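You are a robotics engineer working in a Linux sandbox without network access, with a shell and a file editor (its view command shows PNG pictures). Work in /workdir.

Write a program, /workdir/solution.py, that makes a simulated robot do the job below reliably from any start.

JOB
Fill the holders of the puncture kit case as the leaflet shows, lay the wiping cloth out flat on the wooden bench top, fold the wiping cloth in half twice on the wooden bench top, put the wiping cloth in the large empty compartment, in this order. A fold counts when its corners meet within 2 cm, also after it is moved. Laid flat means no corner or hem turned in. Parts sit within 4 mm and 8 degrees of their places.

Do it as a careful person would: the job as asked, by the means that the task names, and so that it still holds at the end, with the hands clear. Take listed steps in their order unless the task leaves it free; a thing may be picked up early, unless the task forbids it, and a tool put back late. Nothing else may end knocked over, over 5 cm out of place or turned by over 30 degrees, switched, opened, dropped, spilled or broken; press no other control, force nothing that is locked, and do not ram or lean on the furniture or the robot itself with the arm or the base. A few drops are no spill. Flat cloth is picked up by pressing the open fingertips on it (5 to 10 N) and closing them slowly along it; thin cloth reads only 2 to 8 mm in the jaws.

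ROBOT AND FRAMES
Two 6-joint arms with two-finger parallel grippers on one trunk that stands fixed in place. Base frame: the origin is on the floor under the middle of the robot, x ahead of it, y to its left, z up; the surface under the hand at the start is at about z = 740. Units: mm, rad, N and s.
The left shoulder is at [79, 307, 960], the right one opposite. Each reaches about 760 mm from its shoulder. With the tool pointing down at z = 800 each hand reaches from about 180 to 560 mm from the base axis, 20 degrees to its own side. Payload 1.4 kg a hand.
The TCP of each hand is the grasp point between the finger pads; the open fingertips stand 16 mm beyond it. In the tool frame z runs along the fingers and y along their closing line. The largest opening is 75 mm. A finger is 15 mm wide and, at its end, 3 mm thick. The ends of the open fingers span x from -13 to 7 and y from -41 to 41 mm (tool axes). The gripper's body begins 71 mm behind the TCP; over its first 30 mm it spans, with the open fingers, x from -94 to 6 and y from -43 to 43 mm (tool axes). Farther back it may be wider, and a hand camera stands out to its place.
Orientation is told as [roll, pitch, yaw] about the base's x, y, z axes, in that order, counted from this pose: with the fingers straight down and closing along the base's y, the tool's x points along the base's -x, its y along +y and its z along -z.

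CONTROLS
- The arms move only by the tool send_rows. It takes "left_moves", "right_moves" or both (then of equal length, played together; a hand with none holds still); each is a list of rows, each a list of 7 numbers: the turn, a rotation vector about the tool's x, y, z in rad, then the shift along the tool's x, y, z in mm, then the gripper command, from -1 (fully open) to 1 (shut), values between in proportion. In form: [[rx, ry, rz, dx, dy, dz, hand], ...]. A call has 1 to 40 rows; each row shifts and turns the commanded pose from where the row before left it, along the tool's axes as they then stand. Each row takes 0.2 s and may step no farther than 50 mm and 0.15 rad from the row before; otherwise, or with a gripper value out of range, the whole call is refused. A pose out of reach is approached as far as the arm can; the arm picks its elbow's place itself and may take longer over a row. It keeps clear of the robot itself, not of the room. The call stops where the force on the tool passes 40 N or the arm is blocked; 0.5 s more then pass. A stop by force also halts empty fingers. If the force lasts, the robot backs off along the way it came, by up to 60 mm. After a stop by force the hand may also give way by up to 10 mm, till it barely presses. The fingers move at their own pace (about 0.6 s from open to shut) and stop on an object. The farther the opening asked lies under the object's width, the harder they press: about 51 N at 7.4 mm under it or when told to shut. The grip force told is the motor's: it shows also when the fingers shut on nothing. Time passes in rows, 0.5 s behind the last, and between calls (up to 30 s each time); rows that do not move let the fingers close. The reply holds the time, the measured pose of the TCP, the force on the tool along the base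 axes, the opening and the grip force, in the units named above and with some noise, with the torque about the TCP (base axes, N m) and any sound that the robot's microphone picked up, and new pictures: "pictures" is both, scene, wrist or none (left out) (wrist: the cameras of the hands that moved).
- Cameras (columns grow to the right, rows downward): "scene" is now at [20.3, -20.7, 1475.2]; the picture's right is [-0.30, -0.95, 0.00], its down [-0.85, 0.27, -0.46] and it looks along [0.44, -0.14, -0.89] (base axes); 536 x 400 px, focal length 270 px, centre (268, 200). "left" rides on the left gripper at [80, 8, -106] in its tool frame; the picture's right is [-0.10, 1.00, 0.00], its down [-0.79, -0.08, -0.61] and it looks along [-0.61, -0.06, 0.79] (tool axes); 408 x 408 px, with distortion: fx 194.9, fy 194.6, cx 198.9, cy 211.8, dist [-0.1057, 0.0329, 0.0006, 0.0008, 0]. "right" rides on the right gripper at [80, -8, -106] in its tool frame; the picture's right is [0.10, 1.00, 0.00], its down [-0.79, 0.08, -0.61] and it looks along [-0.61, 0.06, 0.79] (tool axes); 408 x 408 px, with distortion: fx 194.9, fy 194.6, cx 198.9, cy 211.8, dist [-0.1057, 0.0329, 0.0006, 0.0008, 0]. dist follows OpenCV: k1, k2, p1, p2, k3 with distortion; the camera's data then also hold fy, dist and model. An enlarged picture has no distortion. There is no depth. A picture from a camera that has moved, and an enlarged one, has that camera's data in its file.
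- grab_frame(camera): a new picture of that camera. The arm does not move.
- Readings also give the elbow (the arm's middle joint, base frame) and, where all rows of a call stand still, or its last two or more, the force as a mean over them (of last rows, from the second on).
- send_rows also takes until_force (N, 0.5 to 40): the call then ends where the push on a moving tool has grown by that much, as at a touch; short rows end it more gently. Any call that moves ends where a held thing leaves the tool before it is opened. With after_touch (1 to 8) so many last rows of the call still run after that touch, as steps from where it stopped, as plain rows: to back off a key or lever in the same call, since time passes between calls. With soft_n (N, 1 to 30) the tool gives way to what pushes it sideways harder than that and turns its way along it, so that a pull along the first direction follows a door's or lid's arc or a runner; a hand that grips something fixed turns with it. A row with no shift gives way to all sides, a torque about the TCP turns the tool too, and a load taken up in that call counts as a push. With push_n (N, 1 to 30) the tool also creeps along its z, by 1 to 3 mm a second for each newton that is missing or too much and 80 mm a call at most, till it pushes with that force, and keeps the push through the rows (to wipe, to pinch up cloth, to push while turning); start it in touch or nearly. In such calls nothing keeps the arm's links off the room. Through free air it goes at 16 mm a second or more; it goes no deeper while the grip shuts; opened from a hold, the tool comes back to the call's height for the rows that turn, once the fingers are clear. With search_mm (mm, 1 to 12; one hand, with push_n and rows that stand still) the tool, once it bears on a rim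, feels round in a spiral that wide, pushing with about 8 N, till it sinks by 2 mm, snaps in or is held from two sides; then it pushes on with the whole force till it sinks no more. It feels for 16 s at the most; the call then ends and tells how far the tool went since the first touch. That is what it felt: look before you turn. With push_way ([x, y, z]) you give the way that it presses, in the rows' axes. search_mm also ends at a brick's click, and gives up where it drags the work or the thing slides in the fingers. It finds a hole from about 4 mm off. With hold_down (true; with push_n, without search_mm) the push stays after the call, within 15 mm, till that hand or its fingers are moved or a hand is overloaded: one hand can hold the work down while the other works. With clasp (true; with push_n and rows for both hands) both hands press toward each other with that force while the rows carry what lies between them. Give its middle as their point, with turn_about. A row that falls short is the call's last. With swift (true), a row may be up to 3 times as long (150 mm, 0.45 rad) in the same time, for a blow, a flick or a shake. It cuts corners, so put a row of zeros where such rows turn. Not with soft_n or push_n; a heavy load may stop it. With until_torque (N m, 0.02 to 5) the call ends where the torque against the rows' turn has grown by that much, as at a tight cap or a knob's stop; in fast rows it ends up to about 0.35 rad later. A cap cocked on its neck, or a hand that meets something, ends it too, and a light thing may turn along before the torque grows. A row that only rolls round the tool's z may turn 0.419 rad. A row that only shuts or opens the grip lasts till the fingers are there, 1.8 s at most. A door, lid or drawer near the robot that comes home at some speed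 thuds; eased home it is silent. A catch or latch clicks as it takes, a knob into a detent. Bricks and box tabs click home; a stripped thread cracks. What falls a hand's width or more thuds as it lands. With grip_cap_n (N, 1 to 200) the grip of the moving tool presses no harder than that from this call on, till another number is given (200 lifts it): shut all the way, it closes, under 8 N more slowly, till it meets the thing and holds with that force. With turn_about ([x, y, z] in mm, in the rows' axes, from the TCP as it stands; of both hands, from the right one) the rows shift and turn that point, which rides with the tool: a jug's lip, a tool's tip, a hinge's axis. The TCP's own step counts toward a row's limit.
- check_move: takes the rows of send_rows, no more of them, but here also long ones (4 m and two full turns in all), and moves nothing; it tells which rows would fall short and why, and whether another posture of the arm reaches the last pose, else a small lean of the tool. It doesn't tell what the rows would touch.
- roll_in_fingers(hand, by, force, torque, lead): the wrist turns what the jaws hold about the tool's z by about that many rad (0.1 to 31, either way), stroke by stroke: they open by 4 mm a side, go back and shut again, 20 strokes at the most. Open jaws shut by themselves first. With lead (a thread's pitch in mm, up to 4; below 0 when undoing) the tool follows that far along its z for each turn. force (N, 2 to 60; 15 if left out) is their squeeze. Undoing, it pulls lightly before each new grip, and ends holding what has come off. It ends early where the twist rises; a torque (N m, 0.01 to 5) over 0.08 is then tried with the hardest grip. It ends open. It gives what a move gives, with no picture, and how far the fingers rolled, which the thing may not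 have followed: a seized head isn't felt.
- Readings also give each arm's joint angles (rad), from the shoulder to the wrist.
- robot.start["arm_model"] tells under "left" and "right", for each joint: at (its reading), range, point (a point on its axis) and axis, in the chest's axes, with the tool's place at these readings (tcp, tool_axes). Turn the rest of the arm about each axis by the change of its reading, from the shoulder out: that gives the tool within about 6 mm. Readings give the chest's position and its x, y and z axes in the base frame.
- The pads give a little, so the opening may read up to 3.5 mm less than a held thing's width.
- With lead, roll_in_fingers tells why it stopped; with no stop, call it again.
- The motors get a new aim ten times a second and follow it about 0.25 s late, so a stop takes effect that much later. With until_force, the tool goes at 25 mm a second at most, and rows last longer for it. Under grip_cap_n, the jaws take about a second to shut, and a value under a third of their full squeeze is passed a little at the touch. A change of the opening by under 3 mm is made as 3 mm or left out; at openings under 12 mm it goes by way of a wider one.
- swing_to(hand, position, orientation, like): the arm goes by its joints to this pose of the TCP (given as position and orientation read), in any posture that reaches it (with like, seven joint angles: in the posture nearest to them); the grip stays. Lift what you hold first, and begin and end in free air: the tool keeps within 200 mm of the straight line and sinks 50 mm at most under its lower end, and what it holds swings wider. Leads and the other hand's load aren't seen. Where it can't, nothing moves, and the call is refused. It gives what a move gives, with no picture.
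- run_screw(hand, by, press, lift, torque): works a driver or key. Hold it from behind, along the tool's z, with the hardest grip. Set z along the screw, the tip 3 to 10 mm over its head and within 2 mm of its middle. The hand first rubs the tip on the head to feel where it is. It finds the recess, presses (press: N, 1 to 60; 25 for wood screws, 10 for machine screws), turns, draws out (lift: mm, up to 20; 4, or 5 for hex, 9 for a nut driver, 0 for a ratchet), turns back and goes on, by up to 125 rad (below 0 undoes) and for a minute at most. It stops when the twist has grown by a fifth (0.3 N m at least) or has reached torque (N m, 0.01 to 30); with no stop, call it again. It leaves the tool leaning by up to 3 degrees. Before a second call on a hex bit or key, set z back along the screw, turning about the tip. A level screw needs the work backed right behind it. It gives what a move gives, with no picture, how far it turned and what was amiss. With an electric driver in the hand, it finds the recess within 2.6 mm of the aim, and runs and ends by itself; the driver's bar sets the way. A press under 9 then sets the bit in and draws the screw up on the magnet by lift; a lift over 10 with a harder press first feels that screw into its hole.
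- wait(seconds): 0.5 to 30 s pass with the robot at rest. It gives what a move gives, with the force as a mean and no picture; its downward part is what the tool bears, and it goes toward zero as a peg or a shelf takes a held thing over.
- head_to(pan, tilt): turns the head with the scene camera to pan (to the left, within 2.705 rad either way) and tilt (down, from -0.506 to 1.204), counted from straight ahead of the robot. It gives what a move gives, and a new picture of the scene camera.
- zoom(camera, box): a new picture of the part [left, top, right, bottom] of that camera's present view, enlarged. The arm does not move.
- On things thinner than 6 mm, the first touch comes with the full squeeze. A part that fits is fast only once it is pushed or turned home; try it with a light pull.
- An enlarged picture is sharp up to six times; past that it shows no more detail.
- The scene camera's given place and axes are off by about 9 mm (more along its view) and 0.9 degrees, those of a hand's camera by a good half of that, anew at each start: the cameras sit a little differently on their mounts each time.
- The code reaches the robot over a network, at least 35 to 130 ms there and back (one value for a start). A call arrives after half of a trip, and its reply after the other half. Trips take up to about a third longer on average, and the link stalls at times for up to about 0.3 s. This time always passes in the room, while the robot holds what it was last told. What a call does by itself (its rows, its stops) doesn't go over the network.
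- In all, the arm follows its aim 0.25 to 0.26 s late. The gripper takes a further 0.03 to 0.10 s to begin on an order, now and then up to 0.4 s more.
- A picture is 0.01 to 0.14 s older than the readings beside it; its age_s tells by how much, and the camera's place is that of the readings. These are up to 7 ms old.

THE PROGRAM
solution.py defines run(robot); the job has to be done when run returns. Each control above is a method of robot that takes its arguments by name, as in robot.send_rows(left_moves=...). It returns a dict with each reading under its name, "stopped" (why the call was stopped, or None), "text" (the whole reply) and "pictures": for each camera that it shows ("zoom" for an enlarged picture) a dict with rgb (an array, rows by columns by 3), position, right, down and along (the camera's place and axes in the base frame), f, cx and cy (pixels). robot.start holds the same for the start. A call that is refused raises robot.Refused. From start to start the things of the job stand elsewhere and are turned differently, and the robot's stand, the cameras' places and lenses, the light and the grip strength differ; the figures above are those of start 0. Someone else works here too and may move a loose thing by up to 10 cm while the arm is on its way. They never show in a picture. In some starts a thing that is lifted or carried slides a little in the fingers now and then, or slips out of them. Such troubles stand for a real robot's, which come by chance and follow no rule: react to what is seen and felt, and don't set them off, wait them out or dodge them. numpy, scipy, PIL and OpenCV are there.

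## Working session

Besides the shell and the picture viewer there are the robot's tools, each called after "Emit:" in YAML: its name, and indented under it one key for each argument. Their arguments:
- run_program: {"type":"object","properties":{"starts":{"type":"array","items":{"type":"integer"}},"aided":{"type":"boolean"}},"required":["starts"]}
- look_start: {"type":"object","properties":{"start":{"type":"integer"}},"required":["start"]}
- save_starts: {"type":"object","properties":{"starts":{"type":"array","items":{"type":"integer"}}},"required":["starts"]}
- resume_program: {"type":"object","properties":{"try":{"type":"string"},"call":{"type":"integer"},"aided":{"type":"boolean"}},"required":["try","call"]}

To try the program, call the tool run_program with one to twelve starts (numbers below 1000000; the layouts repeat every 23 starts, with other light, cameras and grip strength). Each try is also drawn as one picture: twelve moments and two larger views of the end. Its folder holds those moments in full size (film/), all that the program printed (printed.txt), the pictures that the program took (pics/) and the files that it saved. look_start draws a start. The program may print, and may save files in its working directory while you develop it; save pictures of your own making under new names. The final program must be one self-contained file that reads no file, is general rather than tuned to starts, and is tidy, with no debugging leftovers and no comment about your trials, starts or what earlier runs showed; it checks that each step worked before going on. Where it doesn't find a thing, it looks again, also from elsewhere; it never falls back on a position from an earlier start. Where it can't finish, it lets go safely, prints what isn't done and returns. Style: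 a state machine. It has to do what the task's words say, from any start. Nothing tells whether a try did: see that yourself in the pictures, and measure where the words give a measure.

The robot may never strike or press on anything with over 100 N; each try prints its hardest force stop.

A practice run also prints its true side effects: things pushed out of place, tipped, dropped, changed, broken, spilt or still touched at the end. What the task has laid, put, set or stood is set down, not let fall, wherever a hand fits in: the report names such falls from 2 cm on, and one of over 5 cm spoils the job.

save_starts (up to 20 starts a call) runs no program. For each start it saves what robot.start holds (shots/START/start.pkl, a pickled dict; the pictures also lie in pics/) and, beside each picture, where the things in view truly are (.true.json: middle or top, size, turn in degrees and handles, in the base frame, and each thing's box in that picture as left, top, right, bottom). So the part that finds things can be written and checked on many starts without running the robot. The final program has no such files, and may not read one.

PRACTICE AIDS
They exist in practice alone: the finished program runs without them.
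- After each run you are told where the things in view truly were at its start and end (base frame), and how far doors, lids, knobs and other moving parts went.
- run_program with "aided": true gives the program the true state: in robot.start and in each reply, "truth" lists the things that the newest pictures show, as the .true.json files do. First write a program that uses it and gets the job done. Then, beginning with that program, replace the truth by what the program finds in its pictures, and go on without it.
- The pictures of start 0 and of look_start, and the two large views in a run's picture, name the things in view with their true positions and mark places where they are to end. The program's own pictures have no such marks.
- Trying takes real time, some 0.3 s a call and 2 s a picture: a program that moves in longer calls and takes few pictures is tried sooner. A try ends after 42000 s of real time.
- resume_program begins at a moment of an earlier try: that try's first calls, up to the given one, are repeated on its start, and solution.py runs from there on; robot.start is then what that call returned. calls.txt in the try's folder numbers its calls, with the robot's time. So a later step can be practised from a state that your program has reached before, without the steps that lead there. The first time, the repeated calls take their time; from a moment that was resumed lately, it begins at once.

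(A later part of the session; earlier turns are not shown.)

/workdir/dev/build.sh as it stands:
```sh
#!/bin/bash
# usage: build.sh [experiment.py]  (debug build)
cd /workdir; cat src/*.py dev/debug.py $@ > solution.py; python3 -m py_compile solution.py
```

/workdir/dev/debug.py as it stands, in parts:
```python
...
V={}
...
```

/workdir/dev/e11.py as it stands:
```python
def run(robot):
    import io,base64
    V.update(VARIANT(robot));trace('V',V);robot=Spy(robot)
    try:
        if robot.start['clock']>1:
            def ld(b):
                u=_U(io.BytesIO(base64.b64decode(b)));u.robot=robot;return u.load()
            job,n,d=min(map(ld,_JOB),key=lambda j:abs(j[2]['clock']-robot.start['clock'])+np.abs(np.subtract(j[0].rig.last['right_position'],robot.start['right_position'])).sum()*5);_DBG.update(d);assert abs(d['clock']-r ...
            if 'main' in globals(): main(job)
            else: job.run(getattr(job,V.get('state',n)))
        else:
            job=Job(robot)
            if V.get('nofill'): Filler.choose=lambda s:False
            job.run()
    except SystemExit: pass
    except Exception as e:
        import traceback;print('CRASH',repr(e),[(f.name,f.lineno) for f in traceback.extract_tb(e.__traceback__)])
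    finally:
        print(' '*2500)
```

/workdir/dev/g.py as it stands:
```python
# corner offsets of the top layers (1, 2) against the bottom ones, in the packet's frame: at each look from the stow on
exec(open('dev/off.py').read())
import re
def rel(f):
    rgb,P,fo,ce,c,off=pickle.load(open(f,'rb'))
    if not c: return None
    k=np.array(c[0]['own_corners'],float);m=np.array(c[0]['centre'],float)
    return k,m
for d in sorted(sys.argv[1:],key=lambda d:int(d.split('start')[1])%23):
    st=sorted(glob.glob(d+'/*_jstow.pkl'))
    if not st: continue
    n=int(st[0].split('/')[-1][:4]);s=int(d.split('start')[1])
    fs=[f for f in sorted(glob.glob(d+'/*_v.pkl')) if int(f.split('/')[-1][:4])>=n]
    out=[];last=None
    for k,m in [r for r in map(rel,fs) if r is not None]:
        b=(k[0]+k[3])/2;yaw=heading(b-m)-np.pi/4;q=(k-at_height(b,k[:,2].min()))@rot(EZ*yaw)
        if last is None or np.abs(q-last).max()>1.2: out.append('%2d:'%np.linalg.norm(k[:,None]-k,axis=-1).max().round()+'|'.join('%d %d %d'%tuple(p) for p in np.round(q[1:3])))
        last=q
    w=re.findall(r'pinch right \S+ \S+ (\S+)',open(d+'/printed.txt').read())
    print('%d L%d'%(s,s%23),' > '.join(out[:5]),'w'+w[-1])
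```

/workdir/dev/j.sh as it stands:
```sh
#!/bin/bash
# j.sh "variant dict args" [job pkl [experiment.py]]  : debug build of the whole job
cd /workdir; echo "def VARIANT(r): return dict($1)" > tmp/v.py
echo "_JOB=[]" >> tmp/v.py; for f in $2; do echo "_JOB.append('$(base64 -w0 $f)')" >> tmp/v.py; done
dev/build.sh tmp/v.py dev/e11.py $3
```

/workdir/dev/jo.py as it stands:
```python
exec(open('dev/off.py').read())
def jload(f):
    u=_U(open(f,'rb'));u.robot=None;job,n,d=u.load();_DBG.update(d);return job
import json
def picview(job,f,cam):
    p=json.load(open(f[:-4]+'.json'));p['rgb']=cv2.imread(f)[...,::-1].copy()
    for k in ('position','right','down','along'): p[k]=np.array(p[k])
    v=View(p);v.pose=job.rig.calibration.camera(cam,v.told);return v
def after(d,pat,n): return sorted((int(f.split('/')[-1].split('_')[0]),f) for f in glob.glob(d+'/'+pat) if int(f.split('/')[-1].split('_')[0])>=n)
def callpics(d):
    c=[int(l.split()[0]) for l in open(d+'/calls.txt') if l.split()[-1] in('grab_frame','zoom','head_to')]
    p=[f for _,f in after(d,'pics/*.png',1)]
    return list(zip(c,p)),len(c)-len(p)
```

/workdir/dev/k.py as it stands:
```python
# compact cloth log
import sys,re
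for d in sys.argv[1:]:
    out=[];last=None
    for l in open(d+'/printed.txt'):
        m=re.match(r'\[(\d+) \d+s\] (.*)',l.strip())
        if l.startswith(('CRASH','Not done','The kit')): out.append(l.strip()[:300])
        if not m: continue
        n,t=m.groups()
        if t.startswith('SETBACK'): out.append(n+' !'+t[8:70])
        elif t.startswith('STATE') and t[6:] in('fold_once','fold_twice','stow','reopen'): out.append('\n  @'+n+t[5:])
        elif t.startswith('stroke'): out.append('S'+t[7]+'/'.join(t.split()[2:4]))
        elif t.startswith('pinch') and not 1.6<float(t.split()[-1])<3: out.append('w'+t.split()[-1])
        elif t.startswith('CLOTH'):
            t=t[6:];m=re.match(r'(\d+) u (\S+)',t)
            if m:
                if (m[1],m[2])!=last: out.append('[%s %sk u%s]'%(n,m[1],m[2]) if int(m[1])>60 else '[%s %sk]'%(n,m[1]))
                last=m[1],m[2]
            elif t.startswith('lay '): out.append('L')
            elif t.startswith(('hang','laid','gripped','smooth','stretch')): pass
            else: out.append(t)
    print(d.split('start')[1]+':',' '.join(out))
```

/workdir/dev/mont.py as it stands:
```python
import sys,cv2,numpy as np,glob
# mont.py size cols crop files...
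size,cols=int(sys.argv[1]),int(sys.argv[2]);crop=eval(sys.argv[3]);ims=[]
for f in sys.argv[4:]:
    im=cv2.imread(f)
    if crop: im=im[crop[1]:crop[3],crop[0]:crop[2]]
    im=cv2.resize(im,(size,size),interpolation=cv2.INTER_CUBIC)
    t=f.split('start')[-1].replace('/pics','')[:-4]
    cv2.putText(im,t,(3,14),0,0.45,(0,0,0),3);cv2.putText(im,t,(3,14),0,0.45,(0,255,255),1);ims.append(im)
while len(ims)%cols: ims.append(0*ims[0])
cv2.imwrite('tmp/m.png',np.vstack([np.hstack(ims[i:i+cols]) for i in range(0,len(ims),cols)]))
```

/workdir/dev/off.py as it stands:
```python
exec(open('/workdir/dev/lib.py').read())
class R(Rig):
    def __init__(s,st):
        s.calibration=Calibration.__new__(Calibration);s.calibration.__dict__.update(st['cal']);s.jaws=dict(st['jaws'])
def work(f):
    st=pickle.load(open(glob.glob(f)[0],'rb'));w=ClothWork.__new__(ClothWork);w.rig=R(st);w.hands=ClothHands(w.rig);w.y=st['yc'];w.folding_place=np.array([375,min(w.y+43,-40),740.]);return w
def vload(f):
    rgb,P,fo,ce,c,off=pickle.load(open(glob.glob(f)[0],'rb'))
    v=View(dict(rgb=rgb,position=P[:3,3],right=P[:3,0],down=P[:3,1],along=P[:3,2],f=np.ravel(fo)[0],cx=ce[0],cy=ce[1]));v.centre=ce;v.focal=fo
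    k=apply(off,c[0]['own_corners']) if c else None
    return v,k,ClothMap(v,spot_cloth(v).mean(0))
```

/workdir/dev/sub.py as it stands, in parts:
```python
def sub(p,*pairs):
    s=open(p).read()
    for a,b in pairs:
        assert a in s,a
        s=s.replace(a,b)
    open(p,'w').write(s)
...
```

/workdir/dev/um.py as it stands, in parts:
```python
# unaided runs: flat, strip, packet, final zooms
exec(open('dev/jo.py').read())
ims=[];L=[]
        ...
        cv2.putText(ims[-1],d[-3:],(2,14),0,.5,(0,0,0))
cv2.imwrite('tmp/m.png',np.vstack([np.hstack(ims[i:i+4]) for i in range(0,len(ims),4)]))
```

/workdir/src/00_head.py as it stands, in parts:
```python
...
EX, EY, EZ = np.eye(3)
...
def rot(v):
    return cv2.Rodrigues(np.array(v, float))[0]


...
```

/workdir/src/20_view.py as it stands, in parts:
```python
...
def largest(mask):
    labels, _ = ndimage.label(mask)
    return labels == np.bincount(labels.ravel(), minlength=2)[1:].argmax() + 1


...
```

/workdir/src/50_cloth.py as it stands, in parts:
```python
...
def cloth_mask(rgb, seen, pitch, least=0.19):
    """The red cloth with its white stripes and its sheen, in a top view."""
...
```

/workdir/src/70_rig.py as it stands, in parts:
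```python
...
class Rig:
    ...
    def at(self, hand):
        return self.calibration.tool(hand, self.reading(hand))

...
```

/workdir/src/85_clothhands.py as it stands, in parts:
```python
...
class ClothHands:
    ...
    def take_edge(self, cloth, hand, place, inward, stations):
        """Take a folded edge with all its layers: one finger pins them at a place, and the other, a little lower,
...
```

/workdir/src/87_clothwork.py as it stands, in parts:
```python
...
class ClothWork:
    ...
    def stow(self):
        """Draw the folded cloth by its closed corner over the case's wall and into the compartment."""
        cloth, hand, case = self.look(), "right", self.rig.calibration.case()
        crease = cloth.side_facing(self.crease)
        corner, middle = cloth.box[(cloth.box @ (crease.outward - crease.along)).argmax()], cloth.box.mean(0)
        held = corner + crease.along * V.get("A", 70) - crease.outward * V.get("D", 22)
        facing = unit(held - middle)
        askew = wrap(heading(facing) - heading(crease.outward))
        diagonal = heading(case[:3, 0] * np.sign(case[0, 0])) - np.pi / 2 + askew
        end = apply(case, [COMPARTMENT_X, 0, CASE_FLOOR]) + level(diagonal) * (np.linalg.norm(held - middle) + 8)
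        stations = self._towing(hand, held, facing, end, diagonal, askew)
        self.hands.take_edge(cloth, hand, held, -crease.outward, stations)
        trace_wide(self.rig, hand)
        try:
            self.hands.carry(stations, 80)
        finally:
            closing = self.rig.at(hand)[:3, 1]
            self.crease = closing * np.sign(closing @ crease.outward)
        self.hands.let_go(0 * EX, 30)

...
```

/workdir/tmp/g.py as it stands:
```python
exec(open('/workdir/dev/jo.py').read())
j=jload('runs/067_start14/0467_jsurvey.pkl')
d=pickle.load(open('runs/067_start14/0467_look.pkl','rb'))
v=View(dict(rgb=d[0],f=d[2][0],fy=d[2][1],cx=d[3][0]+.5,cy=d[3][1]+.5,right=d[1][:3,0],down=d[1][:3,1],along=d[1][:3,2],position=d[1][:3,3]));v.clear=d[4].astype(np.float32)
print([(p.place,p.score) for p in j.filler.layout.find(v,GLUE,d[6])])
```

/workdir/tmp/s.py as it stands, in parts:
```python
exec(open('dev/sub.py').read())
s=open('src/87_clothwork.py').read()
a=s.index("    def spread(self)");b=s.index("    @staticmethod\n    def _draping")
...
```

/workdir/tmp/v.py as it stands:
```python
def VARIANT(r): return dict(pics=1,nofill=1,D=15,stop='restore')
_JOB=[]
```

Emit:
run_program:
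  starts: [115,120,124,133,134,137,140,145]
  aided: true

```text
start 115: the program ran to its end; ended at 252 s after 189 calls; force stops 0; side effects: none; picture: runs/105_start115/film.png
truly, at the start (base frame, mm): puncture kit case middle [422.0, -237.0, 751.0], turned -80.0 degrees; tyre lever middle [430.0, 115.0, 754.0], turned -154.0 degrees; tyre lever middle [375.0, 1.0, 755.0], turned -99.0 degrees; gas cartridge middle [381.0, 44.0, 760.0], turned -99.0 degrees; gas cartridge middle [368.0, -45.0, 760.0], turned -99.0 degrees; patch tin middle [240.0, -18.0, 760.0], turned -99.0 degrees; spoke key middle [251.0, 51.0, 757.0], turned -99.0 degrees; glue bottle middle [305.0, 110.0, 775.0], turned -87.0 degrees; wiping cloth middle [620.0, 58.0, 755.0], its own corners [[685.0, 81.0, 741.0], [686.0, 8.0, 741.0], [523.0, 1.0, 743.0], [595.0, 186.0, 741.0]], 31% lying open; large empty compartment top [516.0, -221.0, 744.0], turned -80.0 degrees; torch middle [439.0, 594.0, 970.0], turned 1.0 degrees; puncture parts board middle [319.0, 31.0, 746.0], turned -99.0 degrees
truly, at the end (base frame, mm): puncture kit case middle [407.0, -654.0, 751.0], turned -79.0 degrees; tyre lever middle [430.0, 115.0, 754.0], turned -154.0 degrees; tyre lever middle [375.0, 1.0, 755.0], turned -99.0 degrees; gas cartridge middle [381.0, 44.0, 760.0], turned -99.0 degrees; gas cartridge middle [368.0, -45.0, 760.0], turned -99.0 degrees; patch tin middle [240.0, -18.0, 760.0], turned -99.0 degrees; spoke key middle [251.0, 51.0, 757.0], turned -99.0 degrees; glue bottle middle [305.0, 110.0, 775.0], turned -87.0 degrees; wiping cloth middle [514.0, -636.0, 748.0], its own corners [[568.0, -560.0, 747.0], [569.0, -564.0, 755.0], [585.0, -578.0, 752.0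], [568.0, -562.0, 745.0]], 27% lying open; wooden bench top top [590.0, -400.0, 740.0], turned -90.0 degrees; large empty compartment top [501.0, -635.0, 744.0], turned -79.0 degrees

start 120: the program ran to its end; ended at 272 s after 201 calls; force stops 0; side effects: none; picture: runs/105_start120/film.png
truly, at the start (base frame, mm): puncture kit case middle [438.0, -147.0, 751.0], turned -87.0 degrees; tyre lever middle [327.0, 201.0, 755.0], turned -78.0 degrees; tyre lever middle [369.0, 103.0, 755.0], turned -94.0 degrees; gas cartridge middle [371.0, 147.0, 760.0], turned -94.0 degrees; gas cartridge middle [366.0, 57.0, 760.0], turned -94.0 degrees; patch tin middle [254.0, 51.0, 760.0], turned -81.0 degrees; spoke key middle [264.0, 117.0, 757.0], turned 52.0 degrees; glue bottle middle [227.0, 219.0, 775.0], turned 13.0 degrees; wiping cloth middle [609.0, 244.0, 756.0], its own corners [[634.0, 284.0, 741.0], [673.0, 223.0, 741.0], [537.0, 170.0, 741.0], [514.0, 338.0, 734.0]], 28% lying open; wooden bench top top [590.0, -300.0, 740.0], turned -90.0 degrees; large empty compartment top [533.0, -142.0, 744.0], turned -87.0 degrees; puncture parts board middle [310.0, 129.0, 746.0], turned -94.0 degrees
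truly, at the end (base frame, mm): puncture kit case middle [404.0, -528.0, 751.0], turned -87.0 degrees; tyre lever middle [327.0, 201.0, 755.0], turned -78.0 degrees; tyre lever middle [369.0, 103.0, 755.0], turned -94.0 degrees; gas cartridge middle [371.0, 147.0, 760.0], turned -94.0 degrees; gas cartridge middle [366.0, 57.0, 760.0], turned -94.0 degrees; patch tin middle [254.0, 51.0, 760.0], turned -81.0 degrees; spoke key middle [264.0, 117.0, 757.0], turned 52.0 degrees; glue bottle middle [227.0, 219.0, 775.0], turned 13.0 degrees; wiping cloth middle [501.0, -521.0, 748.0], its own corners [[561.0, -453.0, 747.0], [563.0, -453.0, 754.0], [566.0, -453.0, 757.0], [560.0, -457.0, 745.0]], 25% lying open; wooden bench top top [590.0, -300.0, 740.0], turned -90.0 degrees; large empty compartment top [500.0, -522.0, 744.0], turned -87.0 degrees; puncture parts board middle [310.0, 129.0, 746.0], turned -94.0 degrees

start 124: the program ran to its end; ended at 243 s after 182 calls; force stops 0; side effects: none; picture: runs/105_start124/film.png
truly, at the start (base frame, mm): puncture kit case middle [404.0, -262.0, 751.0], turned -75.0 degrees; tyre lever middle [338.0, 110.0, 755.0], turned -113.0 degrees; tyre lever middle [380.0, 3.0, 755.0], turned -90.0 degrees; gas cartridge middle [520.0, 53.0, 751.0], turned -37.0 degrees; gas cartridge middle [355.0, -43.0, 760.0], turned 90.0 degrees; patch tin middle [266.0, -28.0, 760.0], turned -91.0 degrees; spoke key middle [451.0, -41.0, 755.0], turned -16.0 degrees; glue bottle middle [238.0, 167.0, 753.0], turned 0.0 degrees; wiping cloth middle [643.0, 116.0, 757.0], its own corners [[665.0, 154.0, 741.0], [726.0, 106.0, 741.0], [583.0, 24.0, 742.0], [556.0, 221.0, 741.0]], 31% lying open; large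 empty compartment top [497.0, -237.0, 744.0], turned -75.0 degrees; torch middle [439.0, 594.0, 970.0], turned 1.0 degrees; puncture parts board middle [320.0, 25.0, 746.0], turned -90.0 degrees
truly, at the end (base frame, mm): puncture kit case middle [401.0, -656.0, 751.0], turned -72.0 degrees; tyre lever middle [338.0, 110.0, 755.0], turned -113.0 degrees; tyre lever middle [380.0, 3.0, 755.0], turned -90.0 degrees; gas cartridge middle [473.0, 87.0, 751.0], turned -36.0 degrees; gas cartridge middle [355.0, -43.0, 760.0], turned 90.0 degrees; patch tin middle [266.0, -28.0, 760.0], turned -91.0 degrees; spoke key middle [451.0, -41.0, 755.0], turned -16.0 degrees; glue bottle middle [238.0, 167.0, 753.0], turned 0.0 degrees; wiping cloth middle [505.0, -624.0, 748.0], its own corners [[549.0, -543.0, 747.0], [548.0, -539.0, 750.0], [565.0, -552.0, 748.0], [548.0, -546.0, 745.0]], 27% lying open; wooden bench top top [590.0, -400.0, 740.0], turned -90.0 degrees; large empty compartment top [492.0, -627.0, 744.0], turned -72.0 degrees

start 133: the program ran to its end; ended at 342 s after 260 calls; force stops 0; side effects: none; picture: runs/105_start133/film.png
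truly, at the start (base frame, mm): puncture kit case middle [446.0, -235.0, 751.0], turned 96.0 degrees; tyre lever middle [417.0, 121.0, 751.0], turned -80.0 degrees; tyre lever middle [401.0, -4.0, 755.0], turned -90.0 degrees; gas cartridge middle [401.0, 40.0, 760.0], turned -90.0 degrees; gas cartridge middle [416.0, -50.0, 760.0], turned -89.0 degrees; patch tin middle [280.0, -66.0, 760.0], turned 153.0 degrees; spoke key middle [314.0, 18.0, 757.0], turned -87.0 degrees; glue bottle middle [291.0, 154.0, 753.0], turned 1.0 degrees; wiping cloth middle [609.0, 126.0, 755.0], its own corners [[681.0, 136.0, 741.0], [662.0, 65.0, 741.0], [499.0, 109.0, 743.0], [626.0, 236.0, 727.0]], 30% lying open; large empty compartment top [350.0, -246.0, 744.0], turned 96.0 degrees; torch middle [439.0, 594.0, 970.0], turned 1.0 degrees; puncture parts board middle [341.0, 18.0, 746.0], turned -90.0 degrees
truly, at the end (base frame, mm): puncture kit case middle [419.0, -641.0, 751.0], turned 98.0 degrees; tyre lever middle [417.0, 121.0, 751.0], turned -80.0 degrees; tyre lever middle [401.0, -4.0, 755.0], turned -90.0 degrees; gas cartridge middle [401.0, 40.0, 760.0], turned -90.0 degrees; gas cartridge middle [416.0, -50.0, 760.0], turned -89.0 degrees; patch tin middle [280.0, -66.0, 760.0], turned 153.0 degrees; spoke key middle [314.0, 18.0, 757.0], turned -87.0 degrees; glue bottle middle [291.0, 154.0, 753.0], turned 1.0 degrees; wiping cloth middle [331.0, -647.0, 748.0], its own corners [[388.0, -575.0, 747.0], [384.0, -574.0, 756.0], [403.0, -587.0, 749.0], [387.0, -575.0, 745.0]], 28% lying open; wooden bench top top [590.0, -400.0, 740.0], turned -90.0 degrees

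start 134: the program ran to its end; ended at 259 s after 185 calls; force stops 0; side effects: none; picture: runs/105_start134/film.png
truly, at the start (base frame, mm): puncture kit case middle [405.0, -140.0, 751.0], turned -102.0 degrees; tyre lever middle [398.0, 186.0, 755.0], turned -89.0 degrees; tyre lever middle [399.0, 96.0, 755.0], turned -89.0 degrees; gas cartridge middle [398.0, 139.0, 760.0], turned -89.0 degrees; gas cartridge middle [399.0, 49.0, 760.0], turned -89.0 degrees; patch tin middle [279.0, 52.0, 760.0], turned 15.0 degrees; spoke key middle [268.0, 125.0, 757.0], turned -89.0 degrees; glue bottle middle [298.0, 195.0, 775.0], turned -83.0 degrees; wiping cloth middle [598.0, 155.0, 759.0], its own corners [[633.0, 175.0, 741.0], [656.0, 104.0, 741.0], [521.0, 88.0, 744.0], [564.0, 282.0, 741.0]], 30% lying open; wooden bench top top [590.0, -300.0, 740.0], turned -90.0 degrees; large empty compartment top [499.0, -160.0, 744.0], turned -102.0 degrees; puncture parts board middle [339.0, 117.0, 746.0], turned -89.0 degrees
truly, at the end (base frame, mm): puncture kit case middle [404.0, -557.0, 751.0], turned -102.0 degrees; tyre lever middle [398.0, 186.0, 755.0], turned -89.0 degrees; tyre lever middle [399.0, 96.0, 755.0], turned -89.0 degrees; gas cartridge middle [398.0, 139.0, 760.0], turned -89.0 degrees; gas cartridge middle [399.0, 49.0, 760.0], turned -89.0 degrees; patch tin middle [279.0, 52.0, 760.0], turned 15.0 degrees; spoke key middle [268.0, 125.0, 757.0], turned -89.0 degrees; glue bottle middle [298.0, 195.0, 775.0], turned -83.0 degrees; wiping cloth middle [505.0, -575.0, 748.0], its own corners [[580.0, -520.0, 748.0], [572.0, -526.0, 757.0], [589.0, -538.0, 750.0], [578.0, -523.0, 745.0]], 27% lying open; wooden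 bench top top [590.0, -300.0, 740.0], turned -90.0 degrees; large empty compartment top [498.0, -577.0, 744.0], turned -102.0 degrees; puncture parts board middle [339.0, 117.0, 746.0], turned -89.0 degrees

start 137: the program ran to its end; ended at 246 s after 186 calls; force stops 0; side effects: none; picture: runs/105_start137/film.png
truly, at the start (base frame, mm): puncture kit case middle [432.0, 53.0, 751.0], turned -95.0 degrees; tyre lever middle [376.0, 385.0, 755.0], turned -91.0 degrees; tyre lever middle [374.0, 295.0, 755.0], turned -91.0 degrees; gas cartridge middle [375.0, 338.0, 760.0], turned -91.0 degrees; gas cartridge middle [373.0, 248.0, 760.0], turned -91.0 degrees; patch tin middle [268.0, 251.0, 760.0], turned -46.0 degrees; spoke key middle [236.0, 325.0, 757.0], turned -61.0 degrees; glue bottle middle [286.0, 395.0, 775.0], turned -111.0 degrees; wiping cloth middle [595.0, 408.0, 756.0], its own corners [[633.0, 449.0, 741.0], [672.0, 394.0, 741.0], [527.0, 317.0, 741.0], [534.0, 515.0, 741.0]], 30% lying open; wooden bench top top [590.0, -100.0, 740.0], turned -90.0 degrees; large empty compartment top [528.0, 44.0, 744.0], turned -95.0 degrees; puncture parts board middle [314.0, 318.0, 746.0], turned -91.0 degrees
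truly, at the end (base frame, mm): puncture kit case middle [397.0, -398.0, 751.0], turned -95.0 degrees; tyre lever middle [376.0, 385.0, 755.0], turned -91.0 degrees; tyre lever middle [374.0, 295.0, 755.0], turned -91.0 degrees; gas cartridge middle [375.0, 338.0, 760.0], turned -91.0 degrees; gas cartridge middle [373.0, 248.0, 760.0], turned -91.0 degrees; patch tin middle [268.0, 251.0, 760.0], turned -46.0 degrees; spoke key middle [236.0, 325.0, 757.0], turned -61.0 degrees; glue bottle middle [286.0, 395.0, 775.0], turned -111.0 degrees; wiping cloth middle [488.0, -407.0, 748.0], its own corners [[554.0, -344.0, 747.0], [556.0, -345.0, 753.0], [559.0, -345.0, 756.0], [552.0, -348.0, 745.0]], 26% lying open; wooden bench top top [590.0, -100.0, 740.0], turned -90.0 degrees; large empty compartment top [493.0, -406.0, 744.0], turned -95.0 degrees; puncture parts board middle [314.0, 318.0, 746.0], turned -91.0 degrees

start 140: the program ran to its end; ended at 268 s after 210 calls; force stops 0; side effects: none; picture: runs/105_start140/film.png
truly, at the start (base frame, mm): puncture kit case middle [339.0, -52.0, 751.0], turned -91.0 degrees; tyre lever middle [395.0, 105.0, 755.0], turned -90.0 degrees; tyre lever middle [330.0, 153.0, 755.0], turned -90.0 degrees; gas cartridge middle [330.0, 197.0, 760.0], turned -90.0 degrees; gas cartridge middle [284.0, 100.0, 760.0], turned -61.0 degrees; patch tin middle [349.0, 258.0, 760.0], turned -45.0 degrees; spoke key middle [248.0, 238.0, 757.0], turned 10.0 degrees; glue bottle middle [182.0, 129.0, 775.0], turned -170.0 degrees; wiping cloth middle [555.0, 296.0, 757.0], its own corners [[578.0, 324.0, 744.0], [626.0, 273.0, 741.0], [494.0, 244.0, 741.0], [462.0, 387.0, 739.0]], 27% lying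 open; wooden bench top top [540.0, -250.0, 740.0], turned -90.0 degrees; large empty compartment top [435.0, -54.0, 744.0], turned -91.0 degrees; puncture parts board middle [270.0, 175.0, 746.0], turned -90.0 degrees
truly, at the end (base frame, mm): puncture kit case middle [393.0, -475.0, 751.0], turned -91.0 degrees; tyre lever middle [395.0, 105.0, 755.0], turned -90.0 degrees; tyre lever middle [330.0, 153.0, 755.0], turned -90.0 degrees; gas cartridge middle [330.0, 197.0, 760.0], turned -90.0 degrees; gas cartridge middle [284.0, 100.0, 760.0], turned -61.0 degrees; patch tin middle [349.0, 258.0, 760.0], turned -45.0 degrees; spoke key middle [248.0, 238.0, 757.0], turned 10.0 degrees; glue bottle middle [182.0, 129.0, 775.0], turned -170.0 degrees; wiping cloth middle [488.0, -483.0, 748.0], its own corners [[554.0, -419.0, 747.0], [547.0, -420.0, 756.0], [554.0, -423.0, 759.0], [553.0, -423.0, 745.0]], 26% lying open; wooden bench top top [540.0, -250.0, 740.0], turned -90.0 degrees; large empty compartment top [489.0, -477.0, 744.0], turned -91.0 degrees; puncture parts board middle [270.0, 175.0, 746.0], turned -90.0 degrees

start 145: the program ran to its end; ended at 259 s after 198 calls; force stops 0; side effects: none; picture: runs/105_start145/film.png
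truly, at the start (base frame, mm): puncture kit case middle [450.0, -86.0, 751.0], turned -94.0 degrees; tyre lever middle [369.0, 239.0, 755.0], turned -90.0 degrees; tyre lever middle [370.0, 149.0, 755.0], turned -90.0 degrees; gas cartridge middle [370.0, 193.0, 760.0], turned -90.0 degrees; gas cartridge middle [370.0, 103.0, 760.0], turned -90.0 degrees; patch tin middle [240.0, 110.0, 760.0], turned -90.0 degrees; spoke key middle [240.0, 180.0, 757.0], turned -90.0 degrees; glue bottle middle [265.0, 233.0, 775.0], turned 167.0 degrees; wiping cloth middle [622.0, 235.0, 752.0], its own corners [[654.0, 244.0, 743.0], [671.0, 186.0, 741.0], [503.0, 199.0, 743.0], [598.0, 364.0, 742.0]], 33% lying open; wooden bench top top [590.0, -250.0, 740.0], turned -90.0 degrees; large empty compartment top [546.0, -92.0, 744.0], turned -94.0 degrees; puncture parts board middle [310.0, 171.0, 746.0], turned -90.0 degrees
truly, at the end (base frame, mm): puncture kit case middle [390.0, -482.0, 751.0], turned -93.0 degrees; tyre lever middle [369.0, 239.0, 755.0], turned -90.0 degrees; tyre lever middle [370.0, 149.0, 755.0], turned -90.0 degrees; gas cartridge middle [370.0, 193.0, 760.0], turned -90.0 degrees; gas cartridge middle [370.0, 103.0, 760.0], turned -90.0 degrees; patch tin middle [240.0, 110.0, 760.0], turned -90.0 degrees; spoke key middle [240.0, 180.0, 757.0], turned -90.0 degrees; glue bottle middle [265.0, 233.0, 775.0], turned 167.0 degrees; wiping cloth middle [487.0, -480.0, 748.0], its own corners [[545.0, -414.0, 747.0], [558.0, -420.0, 750.0], [560.0, -419.0, 752.0], [552.0, -424.0, 745.0]], 27% lying open; wooden bench top top [590.0, -250.0, 740.0], turned -90.0 degrees; large empty compartment top [486.0, -487.0, 744.0], turned -93.0 degrees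; puncture parts board middle [310.0, 171.0, 746.0], turned -90.0 degrees
```

```bash
cd /workdir && python3 dev/g.py runs/105*; python3 dev/k.py runs/105* | cut -c1-250 | grep "stow\|!" ; python3 dev/mont.py 260 4 None $(for d in runs/105*; do ls $d/*hand*.jpg | tail -1; done)
```

```text
115 L0 12:1 -3 7|7 -3 9 > 25:1 -3 10|14 -20 7 w8.1
140 L2 19:-13 9 9|1 9 13 > 14:-7 1 11|1 -2 14 w3.1
120 L5 16:2 8 7|7 8 10 > 14:3 2 9|6 2 12 w5.8
145 L7 17:9 2 4|12 6 6 > 17:10 -1 5|11 0 7 w5.3
124 L9 11:0 8 4|5 7 5 > 21:1 5 5|14 -12 3 w3.5
133 L18 12:-3 8 8|3 6 9 > 24:-3 1 11|14 -14 4 w5.9
134 L19 17:-7 -3 12|7 3 15 > 22:-6 -6 12|12 -15 5 w8.4
137 L22 17:2 10 6|5 12 8 > 13:3 1 8|6 1 11 w3.2
  @163 stow gap 12 -2 3 3|-1 -1 8|5 -1 10|-3 0 1 w8.1 [184 17k] gap 25 -4 6 7|-3 2 15|12 -12 12|-4 4 5 sides 130 116 124 124 in 95 14 -8 0 [188 9k] gap 25 -4 6 7|-3 2 15|12 -12 12|-4 4 5
  @175 stow gap 15 -1 -2 2|0 4 8|5 4 11|-3 -5 1 w5.8 [196 18k] gap 13 -1 1 7|1 1 14|4 1 17|-3 -3 5 sides 146 106 133 153 in 75 0 3 0 [200 18k] gap 13 -1 1 7|1 1 14|4 1 17|-3 -3 5
  @157 stow gap 11 0 -2 3|-1 5 5|4 3 6|-2 -5 1 w3.5 [177 18k] gap 21 -4 2 7|-5 6 10|13 -7 8|-4 -1 5 sides 110 143 154 114 in 90 13 -5 0 [181 12k] gap 21 -4 2 7|-5 6 10|13 -7 8|-4 -1 5
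  @233 stow gap 12 0 -2 3|-3 4 9|3 3 10|-1 -5 1 w5.9 [255 20k] gap 24 -3 3 7|-7 4 16|13 -9 9|-4 3 5 sides 136 143 153 139 in 87 -9 -3 2 [259 6k] gap 24 -3 3 7|-7 4 16|13 -9 9|-4 3 5
  @159 stow gap 17 0 2 3|-7 -3 13|7 3 16|0 -2 1 w8.4 [180 18k] gap 21 0 7 8|-8 1 17|9 -11 10|-2 4 5 sides 148 110 135 157 in 80 4 2 0 [184 17k] gap 21 0 7 8|-8 1 17|9 -11 10|-2 4 5
  @160 stow gap 17 -1 -3 2|0 4 7|3 6 9|-3 -8 1 w3.2 [181 18k] gap 13 -1 2 7|1 0 13|4 0 16|-3 -2 5 sides 138 130 144 131 in 82 -7 0 2 [185 19k] gap 13 -1 2 7|1 0 13|4 0 16|-3 -2 5
  @185 stow gap 18 3 -2 3|-9 5 10|5 4 14|1 -7 1 w3.1 [205 18k] gap 14 2 2 7|-5 1 16|2 -2 19|1 -2 5 sides 140 122 140 141 in 75 -2 -4 2 [209 19k] gap 14 2 2 7|-5 1 16|2 -2 19|1 -2 5
  @173 stow gap 16 -10 4 3|4 0 5|6 5 7|0 -8 1 w5.3 [193 18k] gap 16 -9 5 7|4 -1 10|6 0 12|-2 -5 5 sides 145 123 136 141 in 79 0 9 2 [197 19k] gap 16 -9 5 7|4 -1 10|6 0 12|-2 -5 5
```

```bash
cd /workdir && cat > tmp/t.py <<'E'
exec(open('dev/jo.py').read())
rows=[]
for s in (115,124,134,120,137):
    d=glob.glob('runs/105*%d'%s)[0];cp,dd=callpics(d)
    n=after(d,'*jstow.pkl',0)[0][0]
    ps=[p for c,p in cp if c>n]
    z=[p for p in ps if 'zoom' in p][0];r=[p for p in ps if 'right' in p]
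    ims=[]
    for p in [z]+r[:3]:
        im=cv2.imread(p);m=largest(cloth_mask(cv2.GaussianBlur(im[...,::-1].astype(np.float32),(0,0),.8),np.ones(im.shape[:2],bool),1.0))
        y,x=np.nonzero(m);c=np.array([x.min()+x.max(),y.min()+y.max()])/2;q=max(np.ptp(x),np.ptp(y))*.6
        k=120/q;ims.append(cv2.warpAffine(im,np.array([[k,0,120-k*c[0]],[0,k,120-k*c[1]]]),(240,240),flags=cv2.INTER_CUBIC))
    cv2.putText(ims[0],str(s),(2,14),0,.5,(0,0,0));rows.append(np.vstack(ims))
cv2.imwrite('tmp/m.png',np.hstack(rows))
E
python3 tmp/t.py
```

```text
(no output)
```

View /workdir/tmp/m.png

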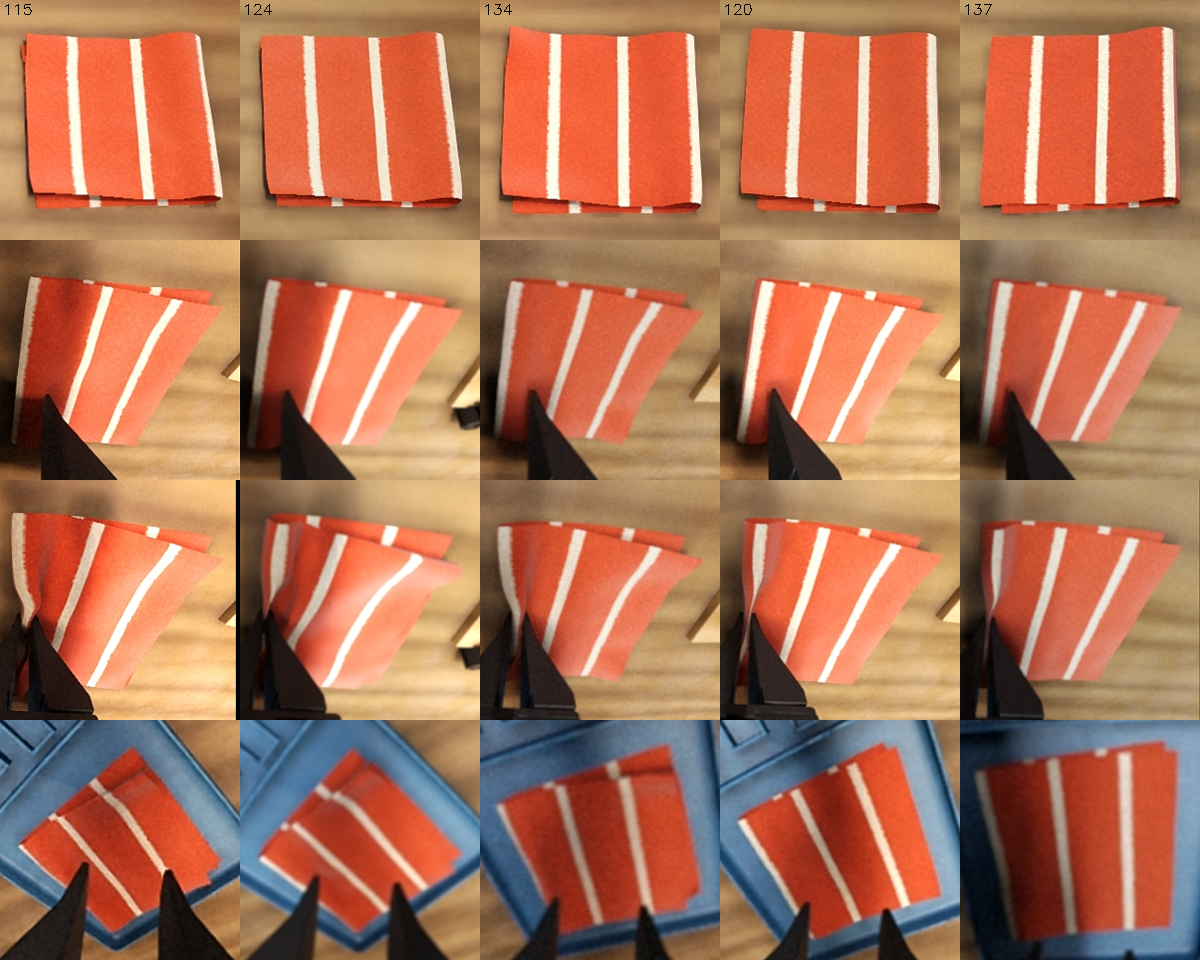

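```bash
cd /workdir
cat > tmp/ed.py <<'E'
exec(open('dev/sub.py').read())
sub('src/87_clothwork.py',('''        self.hands.take_edge(cloth, hand, held, -crease.outward, stations)
''','''        self.hands.take_edge(cloth, hand, held, rot(EZ * V.get("G", 0.0)) @ -crease.outward, stations)
        in_hand = crease.outward @ self.rig.at(hand)[:3, :3]
'''),('''            closing = self.rig.at(hand)[:3, 1]
            self.crease = closing * np.sign(closing @ crease.outward)
''','''            self.crease = self.rig.at(hand)[:3, :3] @ in_hand
'''))
E
python3 tmp/ed.py; P="$(ls runs/105_start{115,124,134}/*jstow.pkl)"; echo $P; dev/j.sh "pics=1,nofill=1,A=20,D=22,G=-1.57,stop='restore'" "$P" && echo ok
```

```text
runs/105_start115/0163_jstow.pkl runs/105_start124/0157_jstow.pkl runs/105_start134/0159_jstow.pkl
ok
```

Emit:
resume_program:
  try: "105_start115"
  call: 163
  aided: true

```text
start 115: the program ran to its end; ended at 258 s after 26 calls; force stops 0; side effects: none; picture: runs/106_start115/film.png
truly, at the start (base frame, mm): puncture kit case middle [422.0, -237.0, 751.0], turned -80.0 degrees; tyre lever middle [430.0, 115.0, 754.0], turned -154.0 degrees; tyre lever middle [375.0, 1.0, 755.0], turned -99.0 degrees; gas cartridge middle [381.0, 44.0, 760.0], turned -99.0 degrees; gas cartridge middle [368.0, -45.0, 760.0], turned -99.0 degrees; patch tin middle [240.0, -18.0, 760.0], turned -99.0 degrees; spoke key middle [251.0, 51.0, 757.0], turned -99.0 degrees; glue bottle middle [305.0, 110.0, 775.0], turned -87.0 degrees; wiping cloth middle [620.0, 58.0, 755.0], its own corners [[685.0, 81.0, 741.0], [686.0, 8.0, 741.0], [523.0, 1.0, 743.0], [595.0, 186.0, 741.0]], 31% lying open; large empty compartment top [516.0, -221.0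, 744.0], turned -80.0 degrees; torch middle [439.0, 594.0, 970.0], turned 1.0 degrees; puncture parts board middle [319.0, 31.0, 746.0], turned -99.0 degrees
truly, at the end (base frame, mm): puncture kit case middle [407.0, -654.0, 751.0], turned -79.0 degrees; tyre lever middle [430.0, 115.0, 754.0], turned -154.0 degrees; tyre lever middle [375.0, 1.0, 755.0], turned -99.0 degrees; gas cartridge middle [381.0, 44.0, 760.0], turned -99.0 degrees; gas cartridge middle [368.0, -45.0, 760.0], turned -99.0 degrees; patch tin middle [240.0, -18.0, 760.0], turned -99.0 degrees; spoke key middle [251.0, 51.0, 757.0], turned -99.0 degrees; glue bottle middle [305.0, 110.0, 775.0], turned -87.0 degrees; wiping cloth middle [481.0, -638.0, 749.0], its own corners [[516.0, -552.0, 748.0], [518.0, -558.0, 752.0], [526.0, -559.0, 753.0], [516.0, -553.0, 745.0]], 25% lying open; wooden bench top top [590.0, -400.0, 740.0], turned -90.0 degrees; large empty compartment top [501.0, -635.0, 744.0], turned -79.0 degrees; torch middle [439.0, 594.0, 970.0], turned 1.0 degrees
```

Emit:
resume_program:
  try: "105_start134"
  call: 159
  aided: true

```text
start 134: the program ran to its end; ended at 263 s after 27 calls; force stops 0; side effects: none; picture: runs/107_start134/film.png
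truly, at the start (base frame, mm): puncture kit case middle [405.0, -140.0, 751.0], turned -102.0 degrees; tyre lever middle [398.0, 186.0, 755.0], turned -89.0 degrees; tyre lever middle [399.0, 96.0, 755.0], turned -89.0 degrees; gas cartridge middle [398.0, 139.0, 760.0], turned -89.0 degrees; gas cartridge middle [399.0, 49.0, 760.0], turned -89.0 degrees; patch tin middle [279.0, 52.0, 760.0], turned 15.0 degrees; spoke key middle [268.0, 125.0, 757.0], turned -89.0 degrees; glue bottle middle [298.0, 195.0, 775.0], turned -83.0 degrees; wiping cloth middle [598.0, 155.0, 759.0], its own corners [[633.0, 175.0, 741.0], [656.0, 104.0, 741.0], [521.0, 88.0, 744.0], [564.0, 282.0, 741.0]], 30% lying open; wooden bench top top [590.0, -300.0, 740.0], turned -90.0 degrees; large empty compartment top [499.0, -160.0, 744.0], turned -102.0 degrees; puncture parts board middle [339.0, 117.0, 746.0], turned -89.0 degrees
truly, at the end (base frame, mm): puncture kit case middle [404.0, -557.0, 751.0], turned -102.0 degrees; tyre lever middle [398.0, 186.0, 755.0], turned -89.0 degrees; tyre lever middle [399.0, 96.0, 755.0], turned -89.0 degrees; gas cartridge middle [398.0, 139.0, 760.0], turned -89.0 degrees; gas cartridge middle [399.0, 49.0, 760.0], turned -89.0 degrees; patch tin middle [279.0, 52.0, 760.0], turned 15.0 degrees; spoke key middle [268.0, 125.0, 757.0], turned -89.0 degrees; glue bottle middle [298.0, 195.0, 775.0], turned -83.0 degrees; wiping cloth middle [480.0, -564.0, 749.0], its own corners [[535.0, -491.0, 748.0], [528.0, -502.0, 756.0], [541.0, -495.0, 760.0], [535.0, -493.0, 745.0]], 25% lying open; wooden bench top top [590.0, -300.0, 740.0], turned -90.0 degrees; large empty compartment top [498.0, -577.0, 744.0], turned -102.0 degrees; puncture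 parts board middle [339.0, 117.0, 746.0], turned -89.0 degrees
```

```bash
cd /workdir && python3 dev/g.py runs/10[67]*; python3 dev/k.py runs/10[67]* | grep -o " in [-0-9 ]*"; python3 dev/mont.py 300 4 None $(for d in runs/10[67]*; do ls $d/*hand*.jpg | tail -1; ls $d/*top*.jpg | tail -1; done)
```

```text
115 L0 12:1 -3 7|7 -3 9 > 14:0 -6 7|7 -10 8 w3.9
134 L19 17:-7 -3 12|7 3 15 > 16:-8 -9 11|6 -4 15 w2.1
 in 94 -18 0 0 
 in 96 -15 6 2 
```

View /workdir/tmp/m.png

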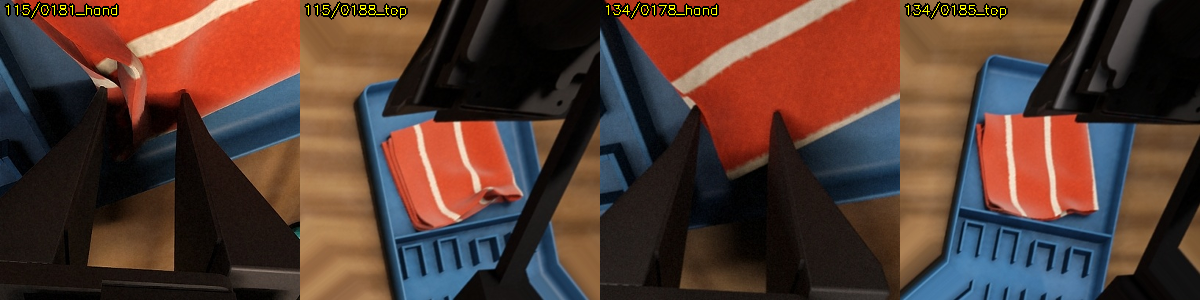

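```bash
cd /workdir && dev/j.sh "pics=1,nofill=1,A=14,D=17,G=0,stop='restore'" "$(ls runs/105_start{115,124,134}/*jstow.pkl)" && echo ok
```

```text
ok
```

Emit:
resume_program:
  try: "105_start115"
  call: 163
  aided: true

```text
start 115: the program ran to its end; ended at 256 s after 26 calls; force stops 0; side effects: none; picture: runs/108_start115/film.png
truly, at the start (base frame, mm): puncture kit case middle [422.0, -237.0, 751.0], turned -80.0 degrees; tyre lever middle [430.0, 115.0, 754.0], turned -154.0 degrees; tyre lever middle [375.0, 1.0, 755.0], turned -99.0 degrees; gas cartridge middle [381.0, 44.0, 760.0], turned -99.0 degrees; gas cartridge middle [368.0, -45.0, 760.0], turned -99.0 degrees; patch tin middle [240.0, -18.0, 760.0], turned -99.0 degrees; spoke key middle [251.0, 51.0, 757.0], turned -99.0 degrees; glue bottle middle [305.0, 110.0, 775.0], turned -87.0 degrees; wiping cloth middle [620.0, 58.0, 755.0], its own corners [[685.0, 81.0, 741.0], [686.0, 8.0, 741.0], [523.0, 1.0, 743.0], [595.0, 186.0, 741.0]], 31% lying open; large empty compartment top [516.0, -221.0, 744.0], turned -80.0 degrees; torch middle [439.0, 594.0, 970.0], turned 1.0 degrees; puncture parts board middle [319.0, 31.0, 746.0], turned -99.0 degrees
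truly, at the end (base frame, mm): puncture kit case middle [407.0, -654.0, 751.0], turned -79.0 degrees; tyre lever middle [430.0, 115.0, 754.0], turned -154.0 degrees; tyre lever middle [375.0, 1.0, 755.0], turned -99.0 degrees; gas cartridge middle [381.0, 44.0, 760.0], turned -99.0 degrees; gas cartridge middle [368.0, -45.0, 760.0], turned -99.0 degrees; patch tin middle [240.0, -18.0, 760.0], turned -99.0 degrees; spoke key middle [251.0, 51.0, 757.0], turned -99.0 degrees; glue bottle middle [305.0, 110.0, 775.0], turned -87.0 degrees; wiping cloth middle [491.0, -638.0, 748.0], its own corners [[521.0, -551.0, 748.0], [522.0, -553.0, 752.0], [527.0, -553.0, 753.0], [522.0, -553.0, 745.0]], 26% lying open; wooden bench top top [590.0, -400.0, 740.0], turned -90.0 degrees; large empty compartment top [501.0, -635.0, 744.0], turned -79.0 degrees; torch middle [439.0, 594.0, 970.0], turned 1.0 degrees
```

Emit:
resume_program:
  try: "105_start134"
  call: 159
  aided: true

```text
start 134: the program ran to its end; ended at 260 s after 27 calls; force stops 0; side effects: none; picture: runs/109_start134/film.png
truly, at the start (base frame, mm): puncture kit case middle [405.0, -140.0, 751.0], turned -102.0 degrees; tyre lever middle [398.0, 186.0, 755.0], turned -89.0 degrees; tyre lever middle [399.0, 96.0, 755.0], turned -89.0 degrees; gas cartridge middle [398.0, 139.0, 760.0], turned -89.0 degrees; gas cartridge middle [399.0, 49.0, 760.0], turned -89.0 degrees; patch tin middle [279.0, 52.0, 760.0], turned 15.0 degrees; spoke key middle [268.0, 125.0, 757.0], turned -89.0 degrees; glue bottle middle [298.0, 195.0, 775.0], turned -83.0 degrees; wiping cloth middle [598.0, 155.0, 759.0], its own corners [[633.0, 175.0, 741.0], [656.0, 104.0, 741.0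], [521.0, 88.0, 744.0], [564.0, 282.0, 741.0]], 30% lying open; wooden bench top top [590.0, -300.0, 740.0], turned -90.0 degrees; large empty compartment top [499.0, -160.0, 744.0], turned -102.0 degrees; puncture parts board middle [339.0, 117.0, 746.0], turned -89.0 degrees
truly, at the end (base frame, mm): puncture kit case middle [404.0, -557.0, 751.0], turned -102.0 degrees; tyre lever middle [398.0, 186.0, 755.0], turned -89.0 degrees; tyre lever middle [399.0, 96.0, 755.0], turned -89.0 degrees; gas cartridge middle [398.0, 139.0, 760.0], turned -89.0 degrees; gas cartridge middle [399.0, 49.0, 760.0], turned -89.0 degrees; patch tin middle [279.0, 52.0, 760.0], turned 15.0 degrees; spoke key middle [268.0, 125.0, 757.0], turned -89.0 degrees; glue bottle middle [298.0, 195.0, 775.0], turned -83.0 degrees; wiping cloth middle [485.0, -563.0, 749.0], its own corners [[550.0, -497.0, 748.0], [540.0, -507.0, 755.0], [553.0, -506.0, 757.0], [550.0, -499.0, 745.0]], 26% lying open; wooden bench top top [590.0, -300.0, 740.0], turned -90.0 degrees; large empty compartment top [498.0, -577.0, 744.0], turned -102.0 degrees; torch middle [438.0, 694.0, 970.0], turned 1.0 degrees; puncture parts board middle [339.0, 117.0, 746.0], turned -89.0 degrees
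```

```bash
cd /workdir && dev/j.sh "pics=1,nofill=1,A=18,D=18,G=-0.785,stop='restore'" "$(ls runs/105_start{115,124,134}/*jstow.pkl)" && echo ok
```

```text
ok
```

Emit:
resume_program:
  try: "105_start115"
  call: 163
  aided: true

```text
start 115: the program ran to its end; ended at 251 s after 26 calls; force stops 0; side effects: none; picture: runs/110_start115/film.png
truly, at the start (base frame, mm): puncture kit case middle [422.0, -237.0, 751.0], turned -80.0 degrees; tyre lever middle [430.0, 115.0, 754.0], turned -154.0 degrees; tyre lever middle [375.0, 1.0, 755.0], turned -99.0 degrees; gas cartridge middle [381.0, 44.0, 760.0], turned -99.0 degrees; gas cartridge middle [368.0, -45.0, 760.0], turned -99.0 degrees; patch tin middle [240.0, -18.0, 760.0], turned -99.0 degrees; spoke key middle [251.0, 51.0, 757.0], turned -99.0 degrees; glue bottle middle [305.0, 110.0, 775.0], turned -87.0 degrees; wiping cloth middle [620.0, 58.0, 755.0], its own corners [[685.0, 81.0, 741.0], [686.0, 8.0, 741.0], [523.0, 1.0, 743.0], [595.0, 186.0, 741.0]], 31% lying open; large empty compartment top [516.0, -221.0, 744.0], turned -80.0 degrees; torch middle [439.0, 594.0, 970.0], turned 1.0 degrees; puncture parts board middle [319.0, 31.0, 746.0], turned -99.0 degrees
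truly, at the end (base frame, mm): puncture kit case middle [407.0, -654.0, 751.0], turned -79.0 degrees; tyre lever middle [430.0, 115.0, 754.0], turned -154.0 degrees; tyre lever middle [375.0, 1.0, 755.0], turned -99.0 degrees; gas cartridge middle [381.0, 44.0, 760.0], turned -99.0 degrees; gas cartridge middle [368.0, -45.0, 760.0], turned -99.0 degrees; patch tin middle [240.0, -18.0, 760.0], turned -99.0 degrees; spoke key middle [251.0, 51.0, 757.0], turned -99.0 degrees; glue bottle middle [305.0, 110.0, 775.0], turned -87.0 degrees; wiping cloth middle [493.0, -642.0, 749.0], its own corners [[529.0, -558.0, 748.0], [531.0, -560.0, 753.0], [534.0, -558.0, 756.0], [530.0, -561.0, 745.0]], 25% lying open; wooden bench top top [590.0, -400.0, 740.0], turned -90.0 degrees; large empty compartment top [501.0, -635.0, 744.0], turned -79.0 degrees; torch middle [439.0, 594.0, 970.0], turned 1.0 degrees
```

Emit:
resume_program:
  try: "105_start134"
  call: 159
  aided: true

```text
start 134: the program ran to its end; ended at 261 s after 27 calls; force stops 0; side effects: none; picture: runs/111_start134/film.png
truly, at the start (base frame, mm): puncture kit case middle [405.0, -140.0, 751.0], turned -102.0 degrees; tyre lever middle [398.0, 186.0, 755.0], turned -89.0 degrees; tyre lever middle [399.0, 96.0, 755.0], turned -89.0 degrees; gas cartridge middle [398.0, 139.0, 760.0], turned -89.0 degrees; gas cartridge middle [399.0, 49.0, 760.0], turned -89.0 degrees; patch tin middle [279.0, 52.0, 760.0], turned 15.0 degrees; spoke key middle [268.0, 125.0, 757.0], turned -89.0 degrees; glue bottle middle [298.0, 195.0, 775.0], turned -83.0 degrees; wiping cloth middle [598.0, 155.0, 759.0], its own corners [[633.0, 175.0, 741.0], [656.0, 104.0, 741.0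], [521.0, 88.0, 744.0], [564.0, 282.0, 741.0]], 30% lying open; wooden bench top top [590.0, -300.0, 740.0], turned -90.0 degrees; large empty compartment top [499.0, -160.0, 744.0], turned -102.0 degrees; puncture parts board middle [339.0, 117.0, 746.0], turned -89.0 degrees
truly, at the end (base frame, mm): puncture kit case middle [404.0, -557.0, 751.0], turned -102.0 degrees; tyre lever middle [398.0, 186.0, 755.0], turned -89.0 degrees; tyre lever middle [399.0, 96.0, 755.0], turned -89.0 degrees; gas cartridge middle [398.0, 139.0, 760.0], turned -89.0 degrees; gas cartridge middle [399.0, 49.0, 760.0], turned -89.0 degrees; patch tin middle [279.0, 52.0, 760.0], turned 15.0 degrees; spoke key middle [268.0, 125.0, 757.0], turned -89.0 degrees; glue bottle middle [298.0, 195.0, 775.0], turned -83.0 degrees; wiping cloth middle [485.0, -576.0, 748.0], its own corners [[551.0, -514.0, 748.0], [546.0, -519.0, 757.0], [556.0, -517.0, 762.0], [551.0, -516.0, 745.0]], 26% lying open; wooden bench top top [590.0, -300.0, 740.0], turned -90.0 degrees; large empty compartment top [498.0, -577.0, 744.0], turned -102.0 degrees; torch middle [438.0, 694.0, 970.0], turned 1.0 degrees; puncture parts board middle [339.0, 117.0, 746.0], turned -89.0 degrees
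```

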